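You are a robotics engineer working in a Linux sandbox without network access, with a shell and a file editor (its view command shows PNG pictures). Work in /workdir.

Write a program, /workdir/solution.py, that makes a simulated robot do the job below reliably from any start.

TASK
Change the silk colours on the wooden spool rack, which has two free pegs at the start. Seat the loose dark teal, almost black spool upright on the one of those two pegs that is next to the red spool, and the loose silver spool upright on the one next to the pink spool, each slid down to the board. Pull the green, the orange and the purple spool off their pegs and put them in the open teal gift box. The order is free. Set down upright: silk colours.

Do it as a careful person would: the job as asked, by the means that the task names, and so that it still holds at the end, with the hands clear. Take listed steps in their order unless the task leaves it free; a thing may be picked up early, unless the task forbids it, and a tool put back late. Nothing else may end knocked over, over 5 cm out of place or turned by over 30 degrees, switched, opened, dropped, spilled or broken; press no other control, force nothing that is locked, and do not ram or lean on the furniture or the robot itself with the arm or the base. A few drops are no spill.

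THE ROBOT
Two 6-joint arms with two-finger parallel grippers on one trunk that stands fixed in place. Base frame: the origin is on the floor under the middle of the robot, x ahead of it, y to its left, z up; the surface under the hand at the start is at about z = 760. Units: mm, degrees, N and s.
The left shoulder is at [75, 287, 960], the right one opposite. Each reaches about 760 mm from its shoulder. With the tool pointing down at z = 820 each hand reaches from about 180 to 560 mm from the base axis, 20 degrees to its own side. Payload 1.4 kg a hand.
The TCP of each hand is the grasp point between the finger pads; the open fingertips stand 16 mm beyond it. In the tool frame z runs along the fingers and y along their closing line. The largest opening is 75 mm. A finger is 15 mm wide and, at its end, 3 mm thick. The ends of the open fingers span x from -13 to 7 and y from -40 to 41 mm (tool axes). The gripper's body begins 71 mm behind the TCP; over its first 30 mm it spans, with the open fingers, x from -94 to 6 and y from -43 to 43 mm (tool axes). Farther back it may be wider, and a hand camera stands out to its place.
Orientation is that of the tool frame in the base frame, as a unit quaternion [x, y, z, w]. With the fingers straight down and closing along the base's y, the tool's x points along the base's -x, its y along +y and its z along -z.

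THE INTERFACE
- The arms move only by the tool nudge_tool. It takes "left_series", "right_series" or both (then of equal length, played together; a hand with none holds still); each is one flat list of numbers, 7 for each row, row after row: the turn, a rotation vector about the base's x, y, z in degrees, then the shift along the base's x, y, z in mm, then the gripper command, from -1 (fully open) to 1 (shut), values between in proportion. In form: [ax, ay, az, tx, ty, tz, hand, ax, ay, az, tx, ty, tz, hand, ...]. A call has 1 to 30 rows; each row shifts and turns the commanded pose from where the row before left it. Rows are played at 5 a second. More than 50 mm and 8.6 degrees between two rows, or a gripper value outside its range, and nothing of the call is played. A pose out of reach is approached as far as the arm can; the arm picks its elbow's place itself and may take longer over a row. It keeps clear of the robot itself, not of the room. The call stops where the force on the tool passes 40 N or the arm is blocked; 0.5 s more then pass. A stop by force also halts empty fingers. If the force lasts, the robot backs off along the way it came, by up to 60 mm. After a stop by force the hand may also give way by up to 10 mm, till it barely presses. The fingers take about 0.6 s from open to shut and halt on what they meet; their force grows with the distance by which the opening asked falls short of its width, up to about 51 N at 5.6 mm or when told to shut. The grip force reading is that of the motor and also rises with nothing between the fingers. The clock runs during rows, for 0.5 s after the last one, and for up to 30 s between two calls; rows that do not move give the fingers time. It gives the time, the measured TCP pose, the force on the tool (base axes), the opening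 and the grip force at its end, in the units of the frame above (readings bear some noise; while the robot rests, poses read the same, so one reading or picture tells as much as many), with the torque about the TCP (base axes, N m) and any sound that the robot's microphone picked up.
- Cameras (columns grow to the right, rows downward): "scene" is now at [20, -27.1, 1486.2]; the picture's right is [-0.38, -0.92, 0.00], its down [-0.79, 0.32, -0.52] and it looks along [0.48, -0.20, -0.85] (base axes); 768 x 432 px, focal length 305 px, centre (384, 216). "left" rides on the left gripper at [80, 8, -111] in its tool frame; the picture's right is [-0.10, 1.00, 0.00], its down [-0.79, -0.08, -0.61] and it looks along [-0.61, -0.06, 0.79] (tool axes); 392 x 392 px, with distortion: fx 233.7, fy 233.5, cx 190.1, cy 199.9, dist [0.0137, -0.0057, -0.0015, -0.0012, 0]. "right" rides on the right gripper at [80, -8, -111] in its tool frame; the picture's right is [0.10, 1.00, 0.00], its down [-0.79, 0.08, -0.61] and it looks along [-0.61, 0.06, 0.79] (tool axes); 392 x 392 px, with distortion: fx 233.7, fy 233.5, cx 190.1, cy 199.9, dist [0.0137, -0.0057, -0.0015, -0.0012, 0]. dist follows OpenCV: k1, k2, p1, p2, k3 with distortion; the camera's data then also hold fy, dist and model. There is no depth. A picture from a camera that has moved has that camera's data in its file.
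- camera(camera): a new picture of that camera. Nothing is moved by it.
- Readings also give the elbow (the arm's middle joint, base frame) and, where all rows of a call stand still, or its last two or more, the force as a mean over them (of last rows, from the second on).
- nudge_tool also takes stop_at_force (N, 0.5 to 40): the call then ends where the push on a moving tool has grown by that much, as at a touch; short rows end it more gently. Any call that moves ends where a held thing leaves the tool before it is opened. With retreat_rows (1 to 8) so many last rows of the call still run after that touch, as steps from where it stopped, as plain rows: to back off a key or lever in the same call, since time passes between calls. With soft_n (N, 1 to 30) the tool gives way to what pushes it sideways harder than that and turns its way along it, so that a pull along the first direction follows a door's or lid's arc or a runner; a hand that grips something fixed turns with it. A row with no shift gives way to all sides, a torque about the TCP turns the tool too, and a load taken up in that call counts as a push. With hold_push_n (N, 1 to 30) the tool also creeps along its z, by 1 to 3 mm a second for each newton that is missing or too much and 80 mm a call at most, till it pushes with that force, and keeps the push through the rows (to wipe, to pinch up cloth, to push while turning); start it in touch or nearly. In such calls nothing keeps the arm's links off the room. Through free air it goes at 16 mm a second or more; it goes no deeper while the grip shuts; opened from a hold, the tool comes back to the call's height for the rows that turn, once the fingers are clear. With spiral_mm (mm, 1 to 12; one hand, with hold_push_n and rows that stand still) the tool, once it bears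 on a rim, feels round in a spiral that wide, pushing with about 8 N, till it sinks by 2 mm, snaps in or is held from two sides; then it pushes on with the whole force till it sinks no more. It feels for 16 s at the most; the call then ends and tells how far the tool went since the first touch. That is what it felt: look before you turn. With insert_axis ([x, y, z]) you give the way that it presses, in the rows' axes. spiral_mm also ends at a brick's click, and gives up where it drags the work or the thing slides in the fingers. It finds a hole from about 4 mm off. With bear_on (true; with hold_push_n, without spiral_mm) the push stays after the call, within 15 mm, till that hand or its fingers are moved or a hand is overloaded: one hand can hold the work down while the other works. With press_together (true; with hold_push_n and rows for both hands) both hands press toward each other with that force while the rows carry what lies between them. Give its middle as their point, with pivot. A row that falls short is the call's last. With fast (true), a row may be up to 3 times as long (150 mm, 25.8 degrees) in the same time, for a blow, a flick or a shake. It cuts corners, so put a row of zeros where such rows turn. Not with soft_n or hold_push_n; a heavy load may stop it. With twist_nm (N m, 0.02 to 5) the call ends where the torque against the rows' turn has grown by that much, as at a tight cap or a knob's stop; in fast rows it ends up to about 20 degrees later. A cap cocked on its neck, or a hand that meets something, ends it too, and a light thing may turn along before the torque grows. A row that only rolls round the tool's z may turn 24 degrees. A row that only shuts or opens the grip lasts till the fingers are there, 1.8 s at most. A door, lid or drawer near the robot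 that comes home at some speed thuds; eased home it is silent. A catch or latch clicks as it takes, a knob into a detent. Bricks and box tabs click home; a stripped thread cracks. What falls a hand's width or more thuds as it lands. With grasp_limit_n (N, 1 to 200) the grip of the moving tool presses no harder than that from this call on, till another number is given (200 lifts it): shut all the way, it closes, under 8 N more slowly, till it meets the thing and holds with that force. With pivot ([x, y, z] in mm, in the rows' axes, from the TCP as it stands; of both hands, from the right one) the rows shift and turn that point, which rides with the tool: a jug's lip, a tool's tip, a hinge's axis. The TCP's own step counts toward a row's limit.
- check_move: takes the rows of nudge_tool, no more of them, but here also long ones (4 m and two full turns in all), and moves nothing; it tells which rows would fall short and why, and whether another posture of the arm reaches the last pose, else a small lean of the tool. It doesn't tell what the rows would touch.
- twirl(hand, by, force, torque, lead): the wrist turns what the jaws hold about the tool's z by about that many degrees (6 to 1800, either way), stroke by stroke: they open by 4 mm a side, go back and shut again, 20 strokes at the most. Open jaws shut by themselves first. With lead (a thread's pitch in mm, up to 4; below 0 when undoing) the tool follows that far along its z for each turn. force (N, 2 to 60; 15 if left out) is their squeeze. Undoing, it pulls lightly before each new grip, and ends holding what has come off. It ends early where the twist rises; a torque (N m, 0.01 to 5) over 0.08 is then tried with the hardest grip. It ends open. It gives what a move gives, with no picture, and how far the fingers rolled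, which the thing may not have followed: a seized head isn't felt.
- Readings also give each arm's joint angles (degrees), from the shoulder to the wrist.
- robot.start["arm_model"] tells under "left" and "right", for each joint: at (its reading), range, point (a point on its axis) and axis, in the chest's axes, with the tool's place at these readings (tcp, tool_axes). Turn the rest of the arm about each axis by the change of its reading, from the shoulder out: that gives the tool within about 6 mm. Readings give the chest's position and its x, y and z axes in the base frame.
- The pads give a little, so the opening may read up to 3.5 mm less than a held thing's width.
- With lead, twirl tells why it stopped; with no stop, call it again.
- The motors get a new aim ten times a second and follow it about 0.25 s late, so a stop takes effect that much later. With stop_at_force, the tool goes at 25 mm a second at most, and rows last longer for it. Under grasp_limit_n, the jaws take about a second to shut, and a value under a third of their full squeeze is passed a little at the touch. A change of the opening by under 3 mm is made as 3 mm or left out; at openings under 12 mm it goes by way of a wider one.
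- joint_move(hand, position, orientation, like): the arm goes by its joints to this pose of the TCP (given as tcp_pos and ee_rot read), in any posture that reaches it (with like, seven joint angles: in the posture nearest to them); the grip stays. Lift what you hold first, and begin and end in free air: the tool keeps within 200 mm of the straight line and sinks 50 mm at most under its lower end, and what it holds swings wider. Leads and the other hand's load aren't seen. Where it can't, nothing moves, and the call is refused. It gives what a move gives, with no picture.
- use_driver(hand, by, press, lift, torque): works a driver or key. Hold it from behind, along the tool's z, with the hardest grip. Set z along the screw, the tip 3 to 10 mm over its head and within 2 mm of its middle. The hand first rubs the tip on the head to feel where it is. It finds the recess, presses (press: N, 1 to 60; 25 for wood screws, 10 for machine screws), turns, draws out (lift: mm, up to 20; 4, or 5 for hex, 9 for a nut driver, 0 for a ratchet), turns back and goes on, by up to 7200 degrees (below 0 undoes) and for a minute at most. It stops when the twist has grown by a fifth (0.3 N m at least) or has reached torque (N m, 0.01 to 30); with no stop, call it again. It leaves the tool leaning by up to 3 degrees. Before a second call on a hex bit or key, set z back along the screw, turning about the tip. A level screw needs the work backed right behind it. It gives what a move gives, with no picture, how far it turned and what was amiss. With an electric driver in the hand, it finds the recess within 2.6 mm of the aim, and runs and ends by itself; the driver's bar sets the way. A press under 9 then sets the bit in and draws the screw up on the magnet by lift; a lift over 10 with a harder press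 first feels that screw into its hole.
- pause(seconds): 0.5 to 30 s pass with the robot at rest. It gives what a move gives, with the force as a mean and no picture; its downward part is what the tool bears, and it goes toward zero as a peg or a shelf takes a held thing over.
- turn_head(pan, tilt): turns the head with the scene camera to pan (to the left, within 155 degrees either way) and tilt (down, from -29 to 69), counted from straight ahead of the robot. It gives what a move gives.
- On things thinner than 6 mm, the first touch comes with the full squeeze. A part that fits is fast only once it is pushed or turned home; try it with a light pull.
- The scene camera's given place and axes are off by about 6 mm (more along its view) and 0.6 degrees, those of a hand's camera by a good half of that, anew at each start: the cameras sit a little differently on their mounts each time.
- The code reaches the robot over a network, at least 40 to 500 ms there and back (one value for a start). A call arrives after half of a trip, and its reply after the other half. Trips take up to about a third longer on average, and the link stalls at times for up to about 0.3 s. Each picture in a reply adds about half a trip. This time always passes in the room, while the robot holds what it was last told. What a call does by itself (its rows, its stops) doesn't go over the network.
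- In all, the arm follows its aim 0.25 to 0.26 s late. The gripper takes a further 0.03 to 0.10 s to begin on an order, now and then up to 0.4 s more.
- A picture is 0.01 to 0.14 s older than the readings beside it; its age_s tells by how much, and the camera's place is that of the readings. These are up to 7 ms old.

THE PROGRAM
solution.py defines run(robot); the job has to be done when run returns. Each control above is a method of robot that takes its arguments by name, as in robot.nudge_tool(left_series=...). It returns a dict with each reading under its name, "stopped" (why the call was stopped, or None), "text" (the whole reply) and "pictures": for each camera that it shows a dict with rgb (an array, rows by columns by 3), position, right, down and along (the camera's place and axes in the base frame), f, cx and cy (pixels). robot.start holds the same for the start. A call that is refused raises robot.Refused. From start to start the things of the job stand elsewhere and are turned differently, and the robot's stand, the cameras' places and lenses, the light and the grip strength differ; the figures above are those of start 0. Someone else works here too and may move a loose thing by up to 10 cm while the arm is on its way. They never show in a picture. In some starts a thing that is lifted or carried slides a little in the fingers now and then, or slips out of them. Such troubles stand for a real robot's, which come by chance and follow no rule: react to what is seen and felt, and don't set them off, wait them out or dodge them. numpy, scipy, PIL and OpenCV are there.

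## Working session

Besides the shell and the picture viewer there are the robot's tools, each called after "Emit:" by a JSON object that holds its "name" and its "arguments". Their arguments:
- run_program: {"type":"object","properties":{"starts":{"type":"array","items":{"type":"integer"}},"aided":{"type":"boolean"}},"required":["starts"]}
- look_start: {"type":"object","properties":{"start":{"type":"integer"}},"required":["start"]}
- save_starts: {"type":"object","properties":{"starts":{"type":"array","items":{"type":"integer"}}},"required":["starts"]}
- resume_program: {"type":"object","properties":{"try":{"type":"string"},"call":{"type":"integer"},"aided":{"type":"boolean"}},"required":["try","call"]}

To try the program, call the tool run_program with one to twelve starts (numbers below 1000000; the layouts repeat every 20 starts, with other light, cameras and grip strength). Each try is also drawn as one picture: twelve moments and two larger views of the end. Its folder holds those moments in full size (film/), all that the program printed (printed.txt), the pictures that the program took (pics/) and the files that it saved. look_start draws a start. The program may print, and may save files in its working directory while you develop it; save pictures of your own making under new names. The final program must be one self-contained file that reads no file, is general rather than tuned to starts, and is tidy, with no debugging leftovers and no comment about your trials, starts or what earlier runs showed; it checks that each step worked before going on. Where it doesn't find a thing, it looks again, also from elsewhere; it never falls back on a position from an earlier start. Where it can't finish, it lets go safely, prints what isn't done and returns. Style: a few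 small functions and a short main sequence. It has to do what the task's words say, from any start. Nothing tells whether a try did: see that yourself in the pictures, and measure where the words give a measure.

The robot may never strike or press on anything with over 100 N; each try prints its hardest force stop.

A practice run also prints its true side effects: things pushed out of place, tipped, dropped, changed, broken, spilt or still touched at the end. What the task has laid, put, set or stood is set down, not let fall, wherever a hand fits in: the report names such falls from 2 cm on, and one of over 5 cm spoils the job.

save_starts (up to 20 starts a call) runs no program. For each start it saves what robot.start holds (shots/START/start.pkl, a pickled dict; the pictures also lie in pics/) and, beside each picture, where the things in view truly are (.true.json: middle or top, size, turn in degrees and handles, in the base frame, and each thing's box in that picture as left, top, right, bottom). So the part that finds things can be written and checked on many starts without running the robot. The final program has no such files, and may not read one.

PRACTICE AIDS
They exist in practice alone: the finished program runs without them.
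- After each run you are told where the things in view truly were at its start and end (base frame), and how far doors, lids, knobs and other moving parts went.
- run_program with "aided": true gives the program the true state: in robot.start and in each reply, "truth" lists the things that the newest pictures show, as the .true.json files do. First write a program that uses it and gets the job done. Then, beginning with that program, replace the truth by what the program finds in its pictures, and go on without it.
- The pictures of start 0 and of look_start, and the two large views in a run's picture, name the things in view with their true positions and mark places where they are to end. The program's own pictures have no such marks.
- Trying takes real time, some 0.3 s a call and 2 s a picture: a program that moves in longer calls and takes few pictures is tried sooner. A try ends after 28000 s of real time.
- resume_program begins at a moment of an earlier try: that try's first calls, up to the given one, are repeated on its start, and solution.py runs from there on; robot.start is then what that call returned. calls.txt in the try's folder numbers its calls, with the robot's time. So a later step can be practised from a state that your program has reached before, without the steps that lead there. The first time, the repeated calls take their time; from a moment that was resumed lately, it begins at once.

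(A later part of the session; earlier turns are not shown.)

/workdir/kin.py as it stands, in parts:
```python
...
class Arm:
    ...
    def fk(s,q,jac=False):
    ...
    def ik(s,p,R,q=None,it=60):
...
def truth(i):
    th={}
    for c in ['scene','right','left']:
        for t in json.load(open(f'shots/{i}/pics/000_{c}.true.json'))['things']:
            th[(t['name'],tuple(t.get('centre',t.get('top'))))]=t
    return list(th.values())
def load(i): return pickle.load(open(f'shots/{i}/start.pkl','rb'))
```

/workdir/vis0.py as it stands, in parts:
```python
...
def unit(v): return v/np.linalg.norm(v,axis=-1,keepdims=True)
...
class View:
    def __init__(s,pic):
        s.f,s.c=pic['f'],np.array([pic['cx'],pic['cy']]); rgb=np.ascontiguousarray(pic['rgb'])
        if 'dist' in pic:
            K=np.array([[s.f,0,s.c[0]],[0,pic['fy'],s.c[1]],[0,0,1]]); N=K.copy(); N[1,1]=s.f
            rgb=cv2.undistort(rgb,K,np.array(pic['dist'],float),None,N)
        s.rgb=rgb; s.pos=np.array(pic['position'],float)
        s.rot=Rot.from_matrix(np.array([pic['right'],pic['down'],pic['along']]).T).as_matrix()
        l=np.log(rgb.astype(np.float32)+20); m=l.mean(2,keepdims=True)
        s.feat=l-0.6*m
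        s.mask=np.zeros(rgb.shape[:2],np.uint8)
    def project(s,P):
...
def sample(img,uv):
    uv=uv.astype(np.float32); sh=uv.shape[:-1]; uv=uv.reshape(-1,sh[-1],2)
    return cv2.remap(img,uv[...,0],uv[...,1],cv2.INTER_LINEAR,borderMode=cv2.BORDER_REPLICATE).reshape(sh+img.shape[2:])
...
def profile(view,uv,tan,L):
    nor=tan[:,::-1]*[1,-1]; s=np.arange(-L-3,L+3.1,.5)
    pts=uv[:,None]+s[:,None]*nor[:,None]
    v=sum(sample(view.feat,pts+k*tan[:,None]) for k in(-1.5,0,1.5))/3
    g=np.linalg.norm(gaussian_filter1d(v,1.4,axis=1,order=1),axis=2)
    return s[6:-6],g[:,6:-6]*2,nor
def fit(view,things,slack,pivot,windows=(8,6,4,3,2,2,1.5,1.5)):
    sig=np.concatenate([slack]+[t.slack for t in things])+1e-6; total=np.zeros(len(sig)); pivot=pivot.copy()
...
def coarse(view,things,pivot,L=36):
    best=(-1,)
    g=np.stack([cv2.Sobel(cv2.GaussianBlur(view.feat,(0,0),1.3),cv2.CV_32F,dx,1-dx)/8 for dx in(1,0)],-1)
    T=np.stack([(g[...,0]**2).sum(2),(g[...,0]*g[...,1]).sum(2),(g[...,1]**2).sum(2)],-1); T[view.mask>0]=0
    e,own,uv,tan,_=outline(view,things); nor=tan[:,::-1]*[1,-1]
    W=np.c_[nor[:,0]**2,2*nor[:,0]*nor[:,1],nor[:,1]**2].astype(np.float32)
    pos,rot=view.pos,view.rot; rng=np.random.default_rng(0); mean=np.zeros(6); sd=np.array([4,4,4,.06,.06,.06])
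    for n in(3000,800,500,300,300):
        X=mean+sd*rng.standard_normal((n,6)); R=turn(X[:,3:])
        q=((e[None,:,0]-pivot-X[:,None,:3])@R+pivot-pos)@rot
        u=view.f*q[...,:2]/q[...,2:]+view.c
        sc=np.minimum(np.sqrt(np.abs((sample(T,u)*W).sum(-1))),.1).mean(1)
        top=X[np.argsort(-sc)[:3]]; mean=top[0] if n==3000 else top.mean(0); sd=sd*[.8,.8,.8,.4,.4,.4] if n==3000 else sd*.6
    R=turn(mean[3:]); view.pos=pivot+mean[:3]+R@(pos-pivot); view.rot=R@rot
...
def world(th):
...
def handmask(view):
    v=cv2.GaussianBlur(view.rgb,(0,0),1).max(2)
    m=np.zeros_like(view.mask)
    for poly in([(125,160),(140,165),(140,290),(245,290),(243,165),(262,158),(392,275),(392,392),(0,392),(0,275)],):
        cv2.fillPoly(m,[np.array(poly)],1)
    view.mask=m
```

```bash
cd /workdir; grep -E "^(view|small|park)" runs/003_start7/printed.txt | cut -c1-260 | head -52
```

```text
park right [ 230. -480. 1000.] err [-3.   1.8  0. ] [-0.2  0.3 -0. ] None [-3.2, 4.5, -2.9] 75.1 2.9
park left [ 230.  480. 1000.] err [-0.5  0.9 -0.6] [ 0.   0.5 -0.7] None [2.3, 1.5, 1.5] 75.1 5.3
view left [536. -83. 889.] err [-1.2  3.7  4.9] [-0.1 -0.7  0.5] None [-5.5, 4.2, -0.1] 75.1 22.2
view left [526. -98. 905.] err [1.6 2.8 6. ] [-0.1 -0.5  0.8] None [-2.4, 2.0, -0.6] 75.1 24.1
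view left [ 565. -132.  900.] err [ 0.5  0.  10.5] [-0.3 -0.6 -0.2] None [-0.3, 1.0, 1.3] 75.1 26.0
view left [ 529. -181.  904.] err [0.1 2.4 6.4] [-0.2 -0.4  0.3] None [-11.4, 11.1, -0.6] 75.1 27.9
view left [ 565. -163.  909.] err [ -1.8   4.4 -16.1] [ 1.6  1.6 -0.2] None [0.9, -1.5, -0.5] 75.1 30.1
view left [ 562. -132.  897.] err [-0.6 -0.8  5.4] [ 0.1 -0.7 -0.2] None [-10.6, 8.4, -2.3] 75.1 31.8
view left [ 537. -183.  917.] err [-1.9  3.9 -9.2] [1.1 0.7 0.6] None [-1.7, 2.6, -0.4] 75.1 33.8
view left [ 585. -192.  912.] err [-36.2   7.5  -4.3] [1.  0.8 9.8] None [0.9, -1.9, 0.2] 75.1 35.5
view left [552. -95. 916.] err [-32.    4.3  14.9] [ 0.5 -1.9  8.9] None [-10.3, 10.4, -2.0] 75.1 38.0
view left [ 536. -136.  925.] err [-33.6   7.6   7.4] [ 1.1 -0.9  9.5] None [-0.3, 0.2, 0.3] 75.1 39.8
view left [ 557. -103.  891.] err [-31.8   7.2  -3.4] [1.1 0.2 9.8] None [8.1, -8.1, -1.1] 75.1 41.9
view left [485. -94. 932.] err [-33.5   7.4  -7.9] [ 3.  -1.4  8.7] None [1.5, -1.8, -1.9] 75.1 43.9
small left [485. -94. 935.] err [-33.7   7.4  -7.6] [ 3.  -1.3  8.5] None [0.1, 0.4, -2.3] 75.1 45.3
small left [485. -94. 938.] err [-33.6   7.6  -8.3] [ 3.  -1.4  8.7] None [-0.9, -0.3, -1.7] 75.1 46.3
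small left [485. -94. 941.] err [-33.8   7.3  -7.7] [ 3.  -1.4  8.7] None [0.4, -0.2, -2.2] 75.1 47.3
small left [485. -94. 944.] err [-33.6   7.2  -7.5] [ 3.  -1.4  8.7] None [0.2, 0.0, -1.6] 75.1 48.2
small left [485. -94. 947.] err [-34.1   7.1  -7. ] [ 3.  -1.4  8.7] None [-2.4, 3.2, -3.5] 75.1 49.3
small left [485. -94. 950.] err [-33.4   6.7  -5.5] [ 2.7 -1.4  8.6] None [0.6, 0.5, -2.3] 75.1 50.3
small left [485. -94. 947.] err [-33.3   6.8  -2.5] [ 2.7 -1.4  8.6] None [2.2, -3.4, 1.0] 75.1 51.2
small left [485. -94. 944.] err [-33.    7.3  -1.8] [ 2.7 -1.5  8.6] None [7.3, -8.2, 1.8] 75.1 52.2
small left [485. -94. 941.] err [-33.3   7.6  -2.4] [ 2.7 -1.4  8.6] None [1.3, -0.7, 1.0] 75.1 53.2
small left [485. -94. 938.] err [-33.1   6.7  -0.9] [ 2.6 -1.6  8.7] None [4.3, -4.5, 1.1] 75.1 54.3
small left [485. -94. 935.] err [-34.    7.3  -2.4] [ 2.7 -1.4  8.6] None [4.3, -4.0, 0.6] 75.1 55.3
small left [485. -94. 932.] err [-34.    7.1  -1.4] [ 2.7 -1.5  8.6] None [3.5, -3.4, 0.3] 75.1 56.3
small left [485. -92. 932.] err [-34.3   7.   -4.1] [ 2.9 -1.3  8.6] None [5.1, -5.8, 0.9] 75.1 57.3
small left [485. -90. 932.] err [-34.6   6.4  -3. ] [ 2.8 -1.3  8.7] None [4.9, -6.0, 1.6] 75.1 58.3
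small left [485. -88. 932.] err [-34.8   5.4  -2.9] [ 2.8 -1.3  8.8] None [3.8, -4.9, 1.3] 75.1 59.3
small left [485. -86. 932.] err [-34.8   4.9  -4. ] [ 2.8 -1.4  8.8] None [7.2, -9.6, 1.1] 75.1 60.3
small left [485. -88. 932.] err [-34.9   6.7  -4. ] [ 2.8 -1.4  8.8] None [1.8, -1.5, -0.7] 75.1 61.4
small left [485. -90. 932.] err [-35.8   6.7  -3.4] [ 2.7 -1.5  8.7] None [-5.0, 7.1, -3.9] 75.1 62.5
small left [485. -92. 932.] err [-34.    7.    0.9] [ 2.2 -1.8  8.7] None [-1.8, 2.9, -1.5] 75.1 63.5
small left [485. -94. 932.] err [-32.8   6.9   5.8] [ 1.8 -2.2  8.8] None [-3.0, 4.5, -1.0] 75.1 64.5
park left [ 230.  480. 1000.] err [-34.9   3.7   2. ] [5.5 5.4 5.3] None [-0.7, -1.2, -2.2] 75.1 69.3
view right [ 508. -216.  919.] err [ 1.7 -2.6  2.5] [-0.1 -0.2 -0.7] None [-12.2, -2.8, -3.0] 75.1 84.7
view right [ 509. -191.  918.] err [ 0.5 -1.7  2.8] [-0.2 -0.2 -0.4] None [-2.6, -0.4, -0.4] 75.1 86.3
view right [ 493. -159.  934.] err [ 0.7 -0.8  2.9] [ 0.3 -0.1  0.1] None [-5.5, -3.5, -1.9] 75.1 88.2
view right [ 478. -136.  935.] err [ 2.4 -1.6 -4. ] [-0.3  0.5 -0.6] None [0.6, -0.5, -0.3] 75.1 90.1
view right [ 554. -188.  926.] err [-15.6   8.8  -5.5] [-0.6  1.1  2.2] None [5.1, 1.3, -0.3] 75.1 91.9
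view right [ 483. -118.  890.] err [-17.6   8.4  -7.2] [-0.2  1.7  1.8] None [-2.9, -1.7, -1.7] 75.1 94.1
view right [ 558. -196.  904.] err [-16.5  11.5   1.9] [-0.   0.3  2.3] None [4.8, 1.1, 1.0] 75.1 96.3
view right [ 526. -204.  918.] err [-19.5   7.8 -14. ] [-0.8  2.1  1.6] None [-4.3, -1.6, -4.1] 75.1 98.3
view right [ 553. -165.  932.] err [-12.8   6.3  -4. ] [-0.6  0.6  1. ] None [3.8, 0.6, 0.6] 75.1 100.1
view right [ 516. -152.  892.] err [-13.9   8.4  -5.6] [-0.2  1.   1.9] None [11.6, 3.7, 1.8] 75.1 102.2
view right [ 506. -208.  895.] err [-13.4   8.4  -4.3] [-0.4  0.   1.5] None [6.7, 1.5, 0.1] 75.1 104.0
view right [ 490. -172.  905.] err [-14.    7.5  -1.3] [0.1 0.6 2.2] None [2.2, -0.6, -0.6] 75.1 106.0
small right [ 490. -172.  908.] err [-15.5   7.   -2.8] [0.1 0.8 2. ] None [-2.4, -1.2, -2.2] 75.1 107.5
small right [ 490. -172.  911.] err [-15.3   7.9  -2.7] [0.1 0.8 2. ] None [-6.3, -3.9, -3.3] 75.1 108.5
small right [ 490. -172.  914.] err [-15.2   7.8  -3. ] [0.1 0.7 2. ] None [-2.5, -1.9, -2.0] 75.1 109.5
small right [ 490. -172.  917.] err [-14.8   7.9  -1.8] [0.1 0.7 2. ] None [-2.1, -1.2, -2.3] 75.1 110.4
small right [ 490. -172.  920.] err [-14.2   8.3  -1.7] [0.1 0.6 2.1] None [-2.3, -0.6, -1.8] 75.1 111.5
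```

```bash
cd /workdir; cat > t2.py <<'E'
from kin import *
np.set_printoptions(precision=2,suppress=True,linewidth=200)
for run in ['003_start7','003_start3']:
    st,LOG=pickle.load(open(f'runs/{run}/log.pkl','rb'))
    arms={h:Arm(st,h) for h in('left','right')}; prev={h:arms[h].q0 for h in arms}; n=0; errs=[]
    for L in LOG:
        if 'cmd' not in L: continue
        h=L['h']; r=L['r']; a=arms[h]; q=np.radians(np.array(r[h+'_joint angles'])[J]); p,R=a.fk(q)
        errs.append(np.r_[p-r[h+'_tcp_pos'],(Rot.from_matrix(R)*Rot.from_quat(r[h+'_ee_rot']).inv()).as_rotvec(degrees=True)])
        qm,_=a.ik(np.array(r[h+'_tcp_pos']),Rot.from_quat(r[h+'_ee_rot']).as_matrix(),q)
        qc,e=a.ik(*L['cmd'],q)
        extra=[l for l in r['text'].split('\n') if not l.startswith(('clock','left_','right_','chest','head')) and 'allow a turn' not in l]
        if (run=='003_start3' and h=='left' and L['tag']!='fingers') or extra: print(L['tag'],h,'dq',np.degrees(qm-prev[h]).round(1),'lag',np.degrees(qc-qm),round(e,1),'elbow',round(np.degrees(qc[2])),str(extra)[:250])
        prev[h]=qm
    print(np.abs(errs).max(0))
E
python3 t2.py
```

```text
view left dq [ -1.6  12.9 -25.4  12.5  -5.6  -3.6] lag [ -3.56   3.72   0.    -4.02 -10.49  -7.09] 42.5 elbow 14 ['left hand out of reach, approached as far as the arm can: row 2 (row 2: the arm is stretched; short by 17.0 mm and 5.0 degrees)']
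view right dq [ -7.   19.1 -33.3  12.9  -0.    0.5] lag [-1.53  3.28 -6.39  1.86 -0.17  0.7 ] 9.2 elbow 14 ['right hand out of reach, approached as far as the arm can: row 3 (row 3: joint 4 at its end (1 is at the shoulder); short by 18.0 mm and 2.0 degrees)']
touch right dq [  0.1   7.    3.3 -10.    0.    0.1] lag [-1.92  7.31 -2.15 -5.3   0.14 -0.04] 0.0 elbow 134 ["stopped in row 11 (right hand): the force on the tool changed by as much as was asked; the commanded pose now lies on the row's line, as far along as the tool got"]
[0.82 0.7  0.8  0.13 0.15 0.25]
park left dq [-13.7  -0.4   5.7  -4.7  -0.1  30.2] lag [-0.49 -0.33  0.17 -0.22 -0.54  0.35] 0.0 elbow 95 []
view left dq [ 32.   60.2 -58.5  11.6  -3.8  -5. ] lag [ 0.37  1.31 -1.46  0.83 -0.04 -0.22] 0.0 elbow 64 []
view left dq [  1.3   7.3 -19.   17.4  -4.1  -8. ] lag [ 0.25  0.63 -0.1   0.11 -0.21 -0.46] 0.0 elbow 46 []
view left dq [  0.8  -1.4  13.6 -27.5   2.1   7.7] lag [ 0.27 -0.68 -0.12  0.05  0.59  0.42] 0.0 elbow 60 []
view left dq [  5.8   8.4 -22.7  19.6   0.2  -0.7] lag [ 0.06  0.49  0.27 -0.11  0.17 -0.37] 0.0 elbow 37 []
view left dq [  0.5  -7.6  23.1 -26.3  18.5  15.4] lag [ 0.09 -1.15  0.95 -0.86  0.39  0.28] 0.0 elbow 61 []
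view left dq [ -2.8  10.2 -27.3  30.8  -2.9   2.5] lag [-0.21  0.12  0.99 -0.76 -0.2   0.32] 0.0 elbow 34 []
view left dq [  3.7 -10.6  23.4 -22.9  -6.8  -9.2] lag [ 0.06 -0.91  0.54 -0.59 -0.27 -0.34] 0.0 elbow 57 []
view left dq [ -5.1   9.6 -15.2  -0.3 -16.1 -11.9] lag [-0.1   0.74 -0.61  0.15 -0.05 -0.18] 0.0 elbow 41 []
view left dq [-1.7 -1.8 -9.3 32.2 18.6 18. ] lag [-0.27  1.08 -1.2   0.82  0.18  0.43] 0.0 elbow 31 []
view left dq [  3.7   8.2 -17.9   8.   -0.2  -0. ] lag [ 0.14  0.59  0.    0.31  0.22 -0.21] 2.2 elbow 14 []
view left dq [ -5.9 -16.6  45.1 -33.6 -12.7 -16.9] lag [-0.09 -1.41  1.08 -0.86 -0.05 -0.1 ] 0.0 elbow 60 []
view left dq [  4.7  -2.8 -11.1  27.6   6.2   6.8] lag [ 0.06 -0.77  1.25 -0.84  0.35  0.33] 0.0 elbow 49 []
small left dq [-0.   0.2 -0.9  0.7 -0.  -0. ] lag [ 0.07 -0.81  1.19 -0.73  0.35  0.33] 0.0 elbow 48 []
small left dq [-0.  -0.  -0.9  0.6 -0.   0.1] lag [ 0.08 -0.6   1.07 -0.54  0.38  0.26] 0.0 elbow 47 []
small left dq [-0.   0.2 -0.9  1.   0.  -0.1] lag [ 0.08 -0.64  1.01 -0.71  0.36  0.34] 0.0 elbow 46 []
small left dq [-0.  -0.2 -0.4  0.5  0.  -0.1] lag [ 0.09 -0.25  0.37 -0.35  0.34  0.4 ] 0.0 elbow 45 []
small left dq [ 0.   0.  -1.2  0.9  0.   0.1] lag [ 0.08 -0.04  0.5  -0.32  0.31  0.28] 0.0 elbow 44 []
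small left dq [ 0.   0.2 -1.6  1.1 -0.  -0. ] lag [ 0.08  0.07  0.93 -0.48  0.33  0.31] 0.0 elbow 43 []
small left dq [ 0.   0.1  0.5 -0.2  0.   0. ] lag [ 0.07 -0.32  1.63 -1.17  0.31  0.27] 0.0 elbow 44 []
small left dq [ 0.  -0.   0.8 -0.7 -0.1 -0.1] lag [ 0.07 -0.53  1.92 -1.37  0.37  0.37] 0.0 elbow 45 []
small left dq [-0.1  0.2  0.6 -0.5  0.  -0. ] lag [ 0.13 -0.89  2.41 -1.76  0.35  0.4 ] 0.0 elbow 46 []
small left dq [ 0.1 -0.3  2.  -1.4  0.1  0.1] lag [ 0.02 -0.81  1.44 -1.23  0.3   0.3 ] 0.0 elbow 47 []
small left dq [ 0.   0.2  0.6 -0.7 -0.   0. ] lag [ 0.   -1.17  1.85 -1.38  0.32  0.28] 0.0 elbow 48 []
small left dq [-0.  -0.3  1.3 -1.1  0.  -0. ] lag [ 0.03 -1.02  1.48 -1.07  0.3   0.31] 0.0 elbow 49 []
small left dq [-0.2 -0.2  1.4 -0.7 -0.2 -0. ] lag [ 0.07 -1.26  0.92 -0.71  0.42  0.17] 0.0 elbow 50 []
small left dq [-0.1 -0.   0.2  0.1  0.  -0.1] lag [-0.03 -1.69  1.48 -1.1   0.33  0.06] 0.0 elbow 51 []
small left dq [-0.  -0.4  0.7 -0.2 -0.  -0. ] lag [-0.18 -1.67  1.55 -1.19  0.26 -0.07] 0.0 elbow 51 []
small left dq [-0.2 -0.6  0.8 -0.4  0.1 -0.1] lag [-0.16 -1.53  1.49 -1.09  0.07 -0.12] 0.0 elbow 52 []
small left dq [ 0.   0.   0.   0.1 -0.   0. ] lag [ 0.   -1.16  0.75 -0.83  0.17  0.02] 0.0 elbow 51 []
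small left dq [ 0.2 -0.1 -0.1 -0.2  0.1  0.1] lag [-0.05 -0.65  0.11 -0.33  0.19  0.11] 0.0 elbow 51 []
small left dq [ 0.  -0.1 -0.6  0.1 -0.   0. ] lag [ 0.1  -0.12 -0.02 -0.11  0.31  0.27] 0.0 elbow 50 []
small left dq [ 0.   0.3 -1.7  0.9 -0.1  0. ] lag [ 0.27  0.    0.91 -0.63  0.47  0.43] 0.0 elbow 49 []
park left dq [-83.2 -44.2  48.   22.8   0.7  -0. ] lag [-0.15  0.67 -0.79  0.29  0.2  -0.08] 0.0 elbow 95 []
view right dq [  3.7  10.1 -22.8  16.7   1.7   9.2] lag [ 0.56  4.12 -9.29  0.24  0.59  1.15] 22.6 elbow 15 ['right hand out of reach, approached as far as the arm can: row 2 (row 2: joint 4 at its end (1 is at the shoulder); short by 4.0 mm and 1.0 degrees)']
view right dq [ -8.4  16.4 -26.6   8.4  -0.4   1.1] lag [-0.39  2.8  -6.11  2.31 -0.2   1.12] 7.8 elbow 14 ["right hand out of reach, approached as far as the arm can: row 3 (row 3: the arm can't take that pose from this posture; short by 7.0 mm and 1.0 degrees)"]
touch right dq [ 0.1  6.6  3.  -9.3 -0.1  0.2] lag [ 0.28  5.97 -0.57 -4.99  0.63  1.54] 0.0 elbow 134 ["stopped in row 10 (right hand): the force on the tool changed by as much as was asked; the commanded pose now lies on the row's line, as far along as the tool got"]
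[0.66 0.61 1.   0.18 0.16 0.16]
```

```bash
cd /workdir; python3 - <<'E'
s=open('vis0.py').read()
s=s.replace("""    v=sum(sample(view.feat,pts+k*tan[:,None]) for k in(-1.5,0,1.5))/3
    g=np.linalg.norm(gaussian_filter1d(v,1.4,axis=1,order=1),axis=2)
""","""    v=sum(sample(view.feat,pts+k*tan[:,None]) for k in(-1.5,0,1.5))/3
    d=gaussian_filter1d(v,1.4,axis=1,order=1)/gaussian_filter1d(v,10,axis=1)
    g=np.linalg.norm(d-.6*d.mean(2,keepdims=True),axis=2)
""").replace("""        l=np.log(rgb.astype(np.float32)+20); m=l.mean(2,keepdims=True)
        s.feat=l-0.6*m
""","""        s.feat=rgb.astype(np.float32)+20
""").replace("""cv2.Sobel(cv2.GaussianBlur(view.feat,(0,0),1.3)""","""cv2.Sobel(cv2.GaussianBlur(np.log(view.feat)-.6*np.log(view.feat).mean(2,keepdims=True),(0,0),1.3)""")
open('vis0.py','w').write(s)
E
cat > t3.py <<'E'
from vis0 import *
import vis0
from kin import *
np.set_printoptions(precision=2,suppress=True,linewidth=200)
out=[]
K=[];O=[]
for run,i in [('003_start7',7),('003_start3',3)]:
    st,LOG=pickle.load(open(f'runs/{run}/log.pkl','rb')); th=truth(i)
    for L in LOG:
        if 'pic' not in L or L['tag']!='view': continue
        c=L['h']; v=View(L['pic']); handmask(v); W=world(th); tcp=np.array(L['r'][c+'_tcp_pos']); p0,R0=v.pos,v.rot
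        coarse(v,W,tcp); res=fit(v,W,np.array([10,10,10,.1,.1,.1]),tcp,(4,3,3,2,2,1.5,1.5))
        D=v.rot@R0.T; dp=v.pos+D@(tcp-p0)-tcp
        Rt=Rot.from_quat(L['r'][c+'_ee_rot']).as_matrix()
        print(i,c,tcp,'dp',dp.round(1),'drot',Rot.from_matrix(D).as_rotvec(degrees=True).round(2),'good',res['good'].mean().round(2),len(res['good']),'mount',(p0-tcp)@Rt)
        out.append(dict(i=i,h=c,p0=p0,R0=R0,p=v.pos,R=v.rot,r=L['r'],good=res['good'].mean()))
        if res['good'].mean()>.7:
            P=res['e'][:,0]; cen=np.array([W[j].pos for j in res['own']]); rad=unit((P-cen)*[1,1,0])
            for k in range(14):
                m=(res['kinds']==k)&(np.abs(res['off'])<2.5)
                K+=[(k,(res['grad'][j]@rad[j]),res['grad'][j][2],res['off'][j]) for j in np.where(m)[0]]
pickle.dump(out,open('poses.pkl','wb'))
K=np.array(K)
for k in range(14):
    m=K[:,0]==k; A=K[m,1:3]; b=K[m,3]; w=np.ones(len(b))
    for _ in range(10): x=np.linalg.solve(A.T@(A*w[:,None])+np.eye(2)*2,A.T@(w*b)); w=1/(1+((b-A@x)/.5)**2)
    print(k,m.sum(),'dr,dz',x,'mad',np.median(np.abs(b-A@x)).round(2))
E
python3 t3.py
```

```text
7 left [535.2 -79.2 893.5] dp [-6.3  0.2 11.4] drot [-1.84 -2.43 -1.27] good 0.84 295 mount [  80.39    7.73 -110.98]
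7 left [527.4 -94.9 910.6] dp [-5.6  0.6 10. ] drot [-2.37 -2.5  -1.2 ] good 0.78 329 mount [  80.8     7.85 -110.89]
7 left [ 565.9 -132.4  910.3] dp [-2.5 -4.6 12.8] drot [ 1.56  0.6  -1.1 ] good 0.81 126 mount [  80.92    8.24 -110.86]
7 left [ 529.5 -178.5  910.6] dp [-7.5  1.6  9.1] drot [-2.34 -1.91 -1.91] good 0.74 117 mount [  80.37    8.35 -110.84]
7 left [ 563.2 -159.   893. ] dp [4.9 1.8 6. ] drot [ 0.52 -6.21 -2.39] good 0.26 94 mount [  77.14    7.13 -110.1 ]
7 left [ 561.4 -132.9  902. ] dp [-17.1   4.   -5.8] drot [-0.56 -0.66 -1.78] good 0.85 230 mount [  82.66    9.06 -111.57]
7 left [ 535.  -179.2  908.2] dp [-4.4 -4.1  9. ] drot [ 0.81  0.61 -1.28] good 0.76 132 mount [  80.5     8.22 -110.86]
7 left [ 548.9 -184.7  907.4] dp [ 2.6 -2.5 -5.4] drot [ 3.13  0.23 -0.13] good 0.2 176 mount [  95.93    7.94 -104.17]
7 left [520.  -90.4 930.5] dp [-24.3   9.5 -24.1] drot [ 1.01  1.7  -1.58] good 0.81 382 mount [  84.7     9.44 -110.84]
7 left [ 502.5 -128.1  932.6] dp [-9.9 -3.3  8.4] drot [-2.18 -1.7  -1.42] good 0.83 276 mount [  80.86    8.38 -110.4 ]
7 left [525.2 -95.3 888.1] dp [-9.2 -1.6 10.7] drot [-1.73 -2.48 -1.45] good 0.82 283 mount [  80.72    7.31 -110.39]
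7 left [451.3 -87.  923.8] dp [-8.1 -3.9  8.9] drot [-2.39 -1.59 -1.27] good 0.81 448 mount [  80.51    8.19 -111.03]
7 right [ 509.6 -218.7  921.2] dp [ 2.2  0.8 -1.8] drot [ 1.36 -1.36 -0.94] good 0.91 352 mount [  79.08   -8.53 -111.53]
7 right [ 509.3 -192.9  921.2] dp [ 1.4  2.1 -1.3] drot [ 1.15 -1.16 -1.01] good 0.89 388 mount [  79.53   -8.63 -111.03]
7 right [ 493.8 -159.9  936.6] dp [ 1.9  2.4 -2. ] drot [ 1.1  -1.04 -1.05] good 0.86 440 mount [  79.72   -8.66 -111.24]
7 right [ 480.3 -137.8  931.1] dp [ 1.2  3.1 -1.6] drot [ 1.23 -0.86 -1.02] good 0.91 448 mount [  79.44   -8.6  -111.46]
7 right [ 538.6 -178.7  920.6] dp [7.8 5.1 6.9] drot [ 1.49 -2.74 -0.56] good 0.93 275 mount [  78.31   -8.44 -110.61]
7 right [ 464.9 -109.5  882.7] dp [ 1.1  2.4 -2.9] drot [ 1.1  -0.62 -1.02] good 0.92 356 mount [  79.15   -8.34 -111.72]
7 right [ 541.5 -184.1  905.7] dp [4.1 2.5 0.2] drot [ 1.21 -1.25 -0.71] good 0.89 290 mount [  79.09   -8.23 -110.54]
7 right [ 506.  -196.5  904. ] dp [ 2.2  1.4 -3.4] drot [ 1.23 -1.02 -0.94] good 0.89 343 mount [  78.39   -8.61 -112.84]
7 right [ 540.7 -159.   928. ] dp [ 2.1  2.1 -0.8] drot [ 0.99 -0.83 -0.84] good 0.93 291 mount [  78.92   -8.32 -111.22]
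7 right [ 502.1 -143.4  886.2] dp [ 2.1  1.3 -2. ] drot [ 1.24 -0.92 -0.72] good 0.9 365 mount [  79.41   -8.25 -110.99]
7 right [ 492.4 -199.8  891.2] dp [ 1.8  2.8 -2. ] drot [ 1.17 -1.15 -0.7 ] good 0.87 344 mount [  79.47   -8.86 -111.38]
7 right [ 476.4 -164.4  904. ] dp [ 1.9  1.9 -1.9] drot [ 1.18 -0.93 -0.98] good 0.88 463 mount [  79.37   -8.47 -111.19]
3 left [537.   -8.  893.6] dp [4.9 5.3 3.2] drot [ 1.68 -0.91 -3.43] good 0.86 395 mount [  80.46    7.53 -110.48]
3 left [527.9 -24.7 910.1] dp [5.5 4.3 3.1] drot [ 1.19 -1.02 -3.52] good 0.86 430 mount [  80.23    7.89 -110.1 ]
3 left [565.4 -59.6 892.1] dp [4.6 5.6 1.2] drot [ 2.14 -1.47 -3.31] good 0.8 225 mount [  79.96    7.49 -110.55]
3 left [ 530.  -110.5  910.9] dp [4.8 4.7 1.2] drot [ 1.59 -1.48 -3.39] good 0.87 201 mount [  79.93    6.96 -110.78]
3 left [565.  -92.2 900.9] dp [2.1 7.5 0.3] drot [ 2.8  -0.95 -3.32] good 0.87 158 mount [  80.18    7.73 -110.58]
3 left [561.4 -62.4 902.7] dp [2.1 4.3 1.6] drot [ 2.11 -0.23 -3.95] good 0.88 260 mount [  80.74    7.07 -110.31]
3 left [ 537.1 -110.7  909.9] dp [3.3 6.6 0.5] drot [ 2.3  -1.61 -3.34] good 0.87 166 mount [  80.39    8.17 -110.53]
3 left [ 583.7 -121.7  916.1] dp [2.5 4.6 0.9] drot [ 3.58 -1.54 -1.97] good 0.7 30 mount [  79.4     6.57 -110.64]
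3 left [550.6 -26.4 920.5] dp [2.  3.1 2.7] drot [ 1.72 -0.11 -3.89] good 0.89 338 mount [  80.06    8.02 -110.58]
3 left [536.8 -64.4 930.1] dp [3.9 6.  1.7] drot [ 1.48 -0.58 -3.73] good 0.84 316 mount [  80.27    7.86 -110.7 ]
3 left [556.2 -32.  882.5] dp [3.5 2.5 1.5] drot [ 1.87 -1.05 -3.65] good 0.87 310 mount [  80.56    7.25 -110.36]
3 left [485.2 -23.9 930.7] dp [4.9 5.  2.4] drot [ 0.81 -0.48 -3.83] good 0.83 512 mount [  80.08    7.69 -110.71]
3 right [ 509.5 -146.9  926.3] dp [-2.   4.1  5.1] drot [ 2.18 -1.88 -2.56] good 0.89 404 mount [  82.27   -6.67 -111.09]
3 right [ 506.9 -122.7  912.8] dp [-2.3  3.9  5.1] drot [ 2.29 -1.45 -2.44] good 0.9 439 mount [  81.43   -6.57 -111.91]
3 right [489.9 -94.  929.4] dp [-1.6 -7.1  2.9] drot [ 0.24 -4.81 -1.03] good 0.32 473 mount [  81.73   -6.81 -105.96]
3 right [480.1 -69.2 936.7] dp [-14.6  -1.   -8.9] drot [ 0.89  1.38 -2.41] good 0.89 428 mount [  81.69   -6.63 -112.66]
3 right [ 544.6 -117.8  918.2] dp [-11.2  -6.2   8.9] drot [-0.27 -5.98  0.31] good 0.28 358 mount [  82.46   -7.29 -104.26]
3 right [480.3 -43.3 902.4] dp [-10.5   2.3  -2.3] drot [ 1.74  0.26 -2.28] good 0.92 397 mount [  85.08   -7.29 -103.62]
3 right [ 545.9 -125.   896.5] dp [ -4.6 -12.3   7.8] drot [ 2.98 -8.95  0.36] good 0.32 257 mount [  82.82   -6.77 -103.03]
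3 right [ 521.5 -133.6  921.1] dp [-14.5  -0.4  -9.8] drot [ 1.24  1.06 -2.52] good 0.88 379 mount [  80.78   -7.36 -112.25]
3 right [546.5 -95.2 923.3] dp [-3.6  4.   6.7] drot [ 2.4  -1.43 -2.19] good 0.91 329 mount [  81.03   -7.16 -112.18]
3 right [509.3 -80.4 883.7] dp [-2.   6.3  6.1] drot [ 2.73 -1.56 -2.06] good 0.91 413 mount [  81.6    -7.41 -112.31]
3 right [ 500.3 -137.9  899.5] dp [-2.6  6.3  5.4] drot [ 2.15 -1.97 -2.38] good 0.89 383 mount [  81.43   -6.76 -111.91]
3 right [ 484.6 -102.4  906.1] dp [-1.9  5.8  5.4] drot [ 2.48 -1.59 -2.31] good 0.88 447 mount [  81.5    -7.11 -111.97]
0 4268 dr,dz [-0.03 -0.  ] mad 0.14
1 2377 dr,dz [-0.51  1.02] mad 0.7
2 2336 dr,dz [ 0.1  -0.11] mad 0.22
3 1672 dr,dz [-0.15 -0.44] mad 0.2
4 569 dr,dz [-0.08 -0.  ] mad 0.27
5 192 dr,dz [0.04 1.  ] mad 0.35
6 788 dr,dz [-0.18  0.13] mad 0.16
7 249 dr,dz [-0.13 -0.05] mad 0.26
8 207 dr,dz [-0.59  0.32] mad 0.29
9 9 dr,dz [-0.42  0.  ] mad 1.14
10 303 dr,dz [0.22 0.11] mad 0.21
11 304 dr,dz [-0.14 -0.15] mad 0.13
12 313 dr,dz [-0.12  0.5 ] mad 0.31
13 233 dr,dz [-0.03  0.  ] mad 0.19
```

```bash
cd /workdir; cat > solution.py <<'E'
import numpy as np, pickle
from scipy.spatial.transform import Rotation as Rot
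LOG=[]; OUT=open('out.txt','w')
def tool(az,tilt,roll=0):
    return (Rot.from_euler('z',az,degrees=True)*Rot.from_euler('y',180-tilt,degrees=True)*Rot.from_euler('z',roll,degrees=True))
def run(robot):
    st=robot.start
    cmd={h:[np.array(st[h+'_tcp_pos']),Rot.from_quat(st[h+'_ee_rot']),-1] for h in('left','right')}
    base={'left':np.array([60,300]),'right':np.array([60,-300])}
    last=[st]
    def go(h,p,R,g=None,tag='',step=20,still=1,**kw):
        p=np.array(p,float); p0,R0,g0=cmd[h]; g=g0 if g is None else g
        rv=(R*R0.inv()).as_rotvec(degrees=True); d=p-p0
        n=min(28,int(max(np.linalg.norm(rv)/4,np.linalg.norm(d)/step))+1)
        r=robot.nudge_tool(**{h+'_series':(list(rv/n)+list(d/n)+[g])*n+([0]*6+[g])*still},**kw)
        cmd[h]=[p,R,g]; tr=[np.round(np.array(r[h+'_tcp_pos'])-p,1).tolist()]
        short='reach' in r['text']
        for k in range(3):
            r=robot.pause(seconds=[.5,.5,1.5][k]); tr.append(np.round(np.array(r[h+'_tcp_pos'])-p,1).tolist())
        last[0]=r
        print(tag,h,p.round(0),tr,short,file=OUT,flush=True)
        LOG.append(dict(tag=tag,h=h,r=r,cmd=(p,R.as_matrix()))); return r
    def cam(c,tag=''):
        r=robot.camera(camera=c); LOG.append(dict(tag=tag,h=c,r=last[0],pic=r['pictures'][c],truth=r.get('truth'))); return r
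    rack=np.array([t for t in st['truth'] if t['name']=='spool rack'][0]['centre'][:2])
    rng=np.random.default_rng(1)
    go('right',[230,-480,1000],tool(-45,0),tag='park'); go('left',[230,480,1000],tool(45,0),tag='park'); cam('scene','scene')
    for h in('left','right'):
        s=1 if h=='left' else -1
        go(h,[420,s*200,1000],tool(-s*15,30),tag='via')
        for k in range(12):
            p=np.r_[rack+rng.uniform(-90,10,2)+([0,90] if h=='left' else [-20,0]),rng.uniform(870,940)]
            d=p[:2]-base[h]; az=np.degrees(np.arctan2(d[1],d[0])); t=max(0,(np.linalg.norm(d)-430)/4)+rng.uniform(0,15)
            go(h,p,tool(az+rng.uniform(-15,15),min(t,50)),tag='view'); cam(h,'view')
        p,R,_=cmd[h]
        for d in([0,0,0],[0,0,10],[0,10,0]):
            r=robot.joint_move(hand=h,position=list(p+d),orientation=list(R.as_quat()),like=last[0][h+'_joint angles']); r2=robot.pause(seconds=1)
            print('jm',np.array(r[h+'_tcp_pos'])-p-d,np.array(r2[h+'_tcp_pos'])-p-d,r['clock'],file=OUT,flush=True); cmd[h][0]=p+d
        go(h,[420,s*200,1000],tool(-s*15,30),tag='via')
        go(h,[230,s*480,1000],tool(s*45,0),tag='park')
    pickle.dump((st,LOG),open('log.pkl','wb'))
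E
```

```text
(no output)
```

Emit:
{"name": "run_program", "arguments": {"starts": [3], "aided": true}}

```text
start 3: the program ran to its end; ended at 251 s after 165 calls; force stops 0; side effects: none; picture: runs/004_start3/film.png
truly, at the start (base frame, mm): spare silk spool middle [570.0, 117.0, 788.0], turned 120.0 degrees; second front peg top [564.0, -13.0, 774.0], turned -135.0 degrees; spare silk spool middle [453.0, -35.0, 788.0], turned -134.0 degrees; fourth front peg top [497.0, -81.0, 774.0], turned -135.0 degrees; silk thread spool middle [575.0, -91.0, 802.0], turned -119.0 degrees; gift box middle [707.0, 84.0, 796.0], turned -125.0 degrees; silk thread spool middle [644.0, -24.0, 802.0], turned 147.0 degrees; silk thread spool middle [606.0, -58.0, 802.0], turned -166.0 degrees; silk thread spool middle [428.0, -147.0, 802.0], turned 100.0 degrees; silk thread spool middle [462.0, -118.0, 802.0], turned 53.0 degrees; silk thread spool middle [473.0, -193.0, 802.0], turned 22.0 degrees; silk thread spool middle [505.0, -161.0, 802.0], turned -25.0 degrees; silk thread spool middle [533.0, -48.0, 802.0], turned -41.0 degrees; silk thread spool middle [541.0, -124.0, 802.0], turned -72.0 degrees; spool rack middle [535.0, -86.0, 791.0], turned -135.0 degrees; silk thread spool middle [600.0, 19.0, 802.0], turned -135.0 degrees
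truly, at the end (base frame, mm): spare silk spool middle [570.0, 117.0, 788.0], turned 120.0 degrees; second front peg top [564.0, -13.0, 774.0], turned -135.0 degrees; spare silk spool middle [453.0, -35.0, 788.0], turned -134.0 degrees; fourth front peg top [497.0, -81.0, 774.0], turned -135.0 degrees; silk thread spool middle [575.0, -91.0, 802.0], turned -119.0 degrees; gift box middle [707.0, 84.0, 796.0], turned -125.0 degrees; silk thread spool middle [644.0, -24.0, 802.0], turned 147.0 degrees; silk thread spool middle [606.0, -58.0, 802.0], turned -166.0 degrees; oval stone middle [292.0, -494.0, 765.0], turned -128.0 degrees; oval stone middle [312.0, -495.0, 765.0], turned -56.0 degrees; oval stone middle [318.0, -512.0, 765.0], turned -125.0 degrees; stone tray middle [325.0, -502.0, 767.0], turned -135.0 degrees; round stone middle [331.0, -513.0, 765.0], turned 25.0 degrees; round stone middle [335.0, -489.0, 765.0], turned 12.0 degrees; round stone middle [342.0, -474.0, 765.0], turned -59.0 degrees; round stone middle [348.0, -461.0, 765.0], turned -10.0 degrees
truly, parts that move: glue gun trigger turns from 0 (shut) to 22 (open) degrees: -0 at the start, -0 to -0 on the way, -0 at the end; glue stick slides from 0 (shut) to 55 (open) mm: 0 at the start, 0 to 0 on the way, 0 at the end
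```

```bash
cd /workdir; cat runs/004_start3/out.txt; sed -i "s/for run,i in .*/for run,i in [('004_start3',3)]:/" t3.py; python3 t3.py | head -24
```

```text
park right [ 230. -480. 1000.] [[-2.8, 1.1, 2.0], [-2.7, 1.0, 2.0], [-2.7, 0.9, 2.1], [-2.7, 0.8, 2.1]] False
park left [ 230.  480. 1000.] [[-0.4, -0.1, 0.1], [-0.5, -0.1, 0.1], [-0.5, -0.1, 0.0], [-0.6, -0.1, 0.0]] False
via left [ 420.  200. 1000.] [[-4.3, -0.1, -1.5], [-4.3, -0.3, -1.5], [-4.2, -0.3, -1.4], [-4.1, -0.4, -1.3]] False
view left [496.   9. 880.] [[-1.5, 2.7, 1.7], [-1.5, 2.5, 1.8], [-1.5, 2.4, 1.9], [-1.5, 2.3, 1.9]] False
view left [487.  -3. 899.] [[1.6, 1.9, 3.9], [1.6, 1.9, 3.9], [1.6, 1.8, 3.9], [1.6, 1.6, 4.0]] False
view left [520. -32. 893.] [[1.8, 0.2, 0.5], [1.7, 0.1, 0.4], [1.6, 0.1, 0.3], [1.5, -0.0, 0.2]] False
view left [490. -73. 898.] [[-1.0, 0.7, 3.4], [-1.0, 0.6, 3.4], [-0.9, 0.5, 4.0], [-0.9, 0.3, 4.0]] False
view left [520. -58. 904.] [[0.4, 1.2, -8.0], [0.4, 1.2, -7.9], [0.3, 1.2, -7.9], [0.2, 1.1, -7.8]] False
view left [517. -32. 889.] [[-1.7, -2.9, 4.2], [-1.7, -2.9, 4.2], [-1.6, -2.9, 4.2], [-1.5, -2.9, 4.3]] False
view left [497. -74. 914.] [[0.3, 1.6, -7.4], [0.3, 1.6, -7.4], [0.2, 1.5, -7.4], [0.1, 1.5, -7.3]] False
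view left [537. -82. 907.] [[-1.9, -2.2, 4.8], [-1.8, -2.2, 4.8], [-1.7, -2.1, 4.9], [-1.6, -2.1, 4.9]] False
view left [509.  -1. 912.] [[-2.2, -4.4, -5.1], [-2.1, -4.4, -5.0], [-2.1, -4.4, -4.9], [-1.9, -4.3, -4.7]] False
view left [496. -35. 923.] [[0.5, -1.6, 7.3], [0.5, -1.6, 7.2], [0.5, -1.6, 7.2], [0.5, -1.7, 7.1]] False
view left [513.  -7. 883.] [[-2.2, -1.9, -8.6], [-2.2, -1.8, -8.6], [-2.2, -1.8, -8.6], [-2.2, -1.7, -8.5]] False
view left [453.  -0. 930.] [[-1.8, 0.7, -10.3], [-1.8, 0.3, -9.7], [-1.7, 0.2, -9.5], [-1.7, 0.1, -9.3]] False
jm [-1.05526174  0.97730257 -8.58984473] [-0.95526174  0.97730257 -8.28984473] 112.7
jm [-0.55526174  0.87730257 -9.08984473] [-0.85526174  0.87730257 -8.98984473] 115.4
jm [-0.65526174 -1.62269743 -5.28984473] [-0.65526174 -1.52269743 -5.48984473] 118.1
via left [ 420.  200. 1000.] [[2.0, -1.9, -1.5], [1.9, -1.8, -1.6], [1.9, -1.8, -1.6], [1.8, -1.7, -1.7]] False
park left [ 230.  480. 1000.] [[0.5, -2.2, 0.8], [0.5, -2.2, 0.9], [0.5, -2.1, 0.9], [0.5, -2.0, 0.9]] False
via right [ 420. -200. 1000.] [[-5.4, -2.3, -1.7], [-5.3, -2.3, -1.6], [-5.3, -2.3, -1.6], [-5.2, -2.2, -1.5]] False
view right [ 452. -175.  915.] [[-1.0, -2.5, 0.7], [-1.0, -2.5, 0.8], [-0.9, -2.4, 0.8], [-0.9, -2.3, 0.8]] False
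view right [ 453. -154.  915.] [[-2.3, -3.0, 1.1], [-2.3, -3.0, 1.1], [-2.3, -2.9, 1.1], [-2.2, -2.8, 1.1]] False
view right [ 440. -128.  933.] [[-1.0, -0.8, 2.9], [-1.0, -0.7, 2.8], [-1.0, -0.7, 2.8], [-1.0, -0.6, 2.8]] False
view right [ 427. -109.  934.] [[-0.3, -2.7, -2.8], [-0.4, -2.7, -2.8], [-0.4, -2.6, -2.8], [-0.5, -2.6, -2.8]] False
view right [ 491. -151.  924.] [[-2.3, 0.1, 3.4], [-2.3, 0.1, 3.4], [-2.2, 0.1, 3.5], [-2.1, 0.1, 3.5]] False
view right [431. -93. 882.] [[-3.4, -1.4, -3.6], [-3.5, -1.4, -3.6], [-3.5, -1.4, -3.6], [-3.6, -1.4, -3.6]] False
view right [ 494. -158.  898.] [[-1.3, -0.4, 3.4], [-1.2, -0.4, 3.4], [-1.2, -0.4, 3.4], [-1.1, -0.4, 3.4]] False
view right [ 467. -165.  914.] [[1.8, -2.1, -5.4], [1.8, -2.0, -5.4], [1.7, -2.0, -5.4], [1.6, -1.9, -5.3]] False
view right [ 490. -133.  931.] [[-0.7, -2.8, -5.6], [-0.7, -2.8, -5.5], [-0.7, -2.7, -5.4], [-0.7, -2.6, -5.2]] False
view right [ 459. -122.  884.] [[-1.6, -0.3, -3.3], [-1.7, -0.3, -3.4], [-1.8, -0.3, -3.3], [-1.9, -0.2, -3.3]] False
view right [ 451. -169.  888.] [[-2.0, -0.3, -4.2], [-2.0, -0.3, -4.3], [-2.0, -0.3, -4.2], [-2.0, -0.4, -4.1]] False
view right [ 438. -138.  899.] [[-2.2, -0.8, -2.7], [-2.1, -0.8, -2.6], [-2.1, -0.7, -2.6], [-2.0, -0.6, -2.4]] False
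jm [-0.46732123 -0.12385014  0.93550238] [-0.46732123 -0.22385014  0.93550238] 228.0
jm [-0.56732123 -0.22385014 -1.86449762] [-0.46732123 -0.22385014 -1.76449762] 230.7
jm [-0.56732123 -1.52385014  4.43550238] [-0.56732123 -1.42385014  4.43550238] 233.4
via right [ 420. -200. 1000.] [[-1.0, 2.1, -2.3], [-1.0, 2.0, -2.4], [-1.0, 1.9, -2.4], [-1.1, 1.9, -2.5]] False
park right [ 230. -480. 1000.] [[-0.3, 1.2, 0.9], [-0.2, 0.9, 1.5], [-0.1, 0.8, 1.5], [-0.1, 0.7, 1.6]] False
3 left [494.7  11.3 882. ] dp [5.2 4.7 3.5] drot [ 1.65 -0.95 -3.45] good 0.87 448 mount [  80.5     7.75 -110.27]
3 left [488.9  -1.6 902.6] dp [5.8 3.9 3.3] drot [ 1.17 -1.03 -3.51] good 0.85 467 mount [  80.04    7.81 -110.45]
3 left [521.9 -32.2 893.3] dp [4.8 5.1 1.8] drot [ 2.01 -1.54 -3.37] good 0.85 349 mount [  80.16    7.24 -110.63]
3 left [489.4 -72.3 902.2] dp [5.  4.9 2.1] drot [ 1.36 -1.49 -3.49] good 0.82 362 mount [  80.28    7.67 -110.55]
3 left [520.2 -56.9 896.2] dp [3.2 6.1 1.4] drot [ 2.83 -0.62 -3.47] good 0.88 299 mount [  80.2     7.56 -110.52]
3 left [516.  -34.8 893.7] dp [2.1 4.1 2.7] drot [ 1.89 -0.22 -3.95] good 0.85 388 mount [  80.65    7.83 -110.45]
3 left [496.7 -72.9 906.3] dp [4.1 5.  1.3] drot [ 2.5  -1.38 -3.16] good 0.82 320 mount [  80.62    7.62 -110.5 ]
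3 left [535.1 -84.1 911.9] dp [2.5 2.9 1.6] drot [ 1.81 -2.31 -3.26] good 0.82 200 mount [  80.36    7.72 -110.49]
3 left [507.2  -5.  906.8] dp [2.1 2.9 2.8] drot [ 1.61 -0.13 -3.95] good 0.86 484 mount [  80.66    7.6  -110.77]
3 left [496.4 -36.6 929.8] dp [3.4 5.8 2.5] drot [ 1.42 -0.63 -3.61] good 0.84 455 mount [  80.27    7.41 -110.63]
3 left [511.1  -9.  874.9] dp [3.9 2.3 2.2] drot [ 1.85 -1.16 -3.75] good 0.83 423 mount [  80.13    7.8  -110.88]
3 left [451.5  -0.4 921. ] dp [5.2 4.  2.7] drot [ 1.1  -0.48 -3.83] good 0.86 490 mount [  80.48    7.97 -110.8 ]
3 right [ 451.5 -177.6  916. ] dp [-2.   3.6  7.1] drot [ 2.19 -1.72 -2.5 ] good 0.87 414 mount [  81.14   -7.12 -112.05]
3 right [ 451.  -157.3  915.9] dp [-2.7  3.9  7.1] drot [ 2.16 -1.62 -2.46] good 0.86 506 mount [  81.2    -7.15 -112.1 ]
3 right [ 439.1 -128.4  935.4] dp [-1.5  5.4  6.8] drot [ 2.57 -1.32 -2.41] good 0.88 559 mount [  81.46   -7.44 -111.8 ]
3 right [ 426.9 -111.3  931.5] dp [-2.7  5.6  7.1] drot [ 2.32 -1.26 -2.52] good 0.88 512 mount [  81.26   -6.77 -112.26]
3 right [ 488.9 -151.3  927.3] dp [-2.3  6.7  5.5] drot [ 2.19 -1.78 -2.17] good 0.89 439 mount [  81.5    -6.97 -112.08]
3 right [427.7 -94.9 877.9] dp [-2.5  7.6  5.1] drot [ 2.35 -1.49 -2.39] good 0.89 432 mount [  81.58   -7.19 -111.67]
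3 right [ 493.  -158.5  901.1] dp [-0.5  7.5  4.6] drot [ 2.06 -1.96 -2.27] good 0.9 367 mount [  81.98   -7.72 -111.76]
3 right [ 468.7 -167.3  909. ] dp [-1.   4.5  5.1] drot [ 1.96 -1.79 -2.59] good 0.9 380 mount [  81.75   -7.17 -112.04]
3 right [ 489.7 -135.5  925.5] dp [-2.1  4.4  6. ] drot [ 2.37 -1.62 -2.37] good 0.86 418 mount [  81.4    -7.06 -112.13]
3 right [ 457.3 -121.8  880.4] dp [-2.2  6.6  6.9] drot [ 2.45 -1.66 -2.31] good 0.87 451 mount [  81.51   -7.68 -111.93]
3 right [ 448.7 -169.1  883.9] dp [-2.8  6.4  6.6] drot [ 2.03 -1.84 -2.24] good 0.87 376 mount [  81.6    -6.79 -111.97]
3 right [ 435.9 -139.   897.1] dp [-2.2  5.9  6.9] drot [ 2.41 -1.55 -2.45] good 0.9 455 mount [  81.56   -7.09 -111.91]
```

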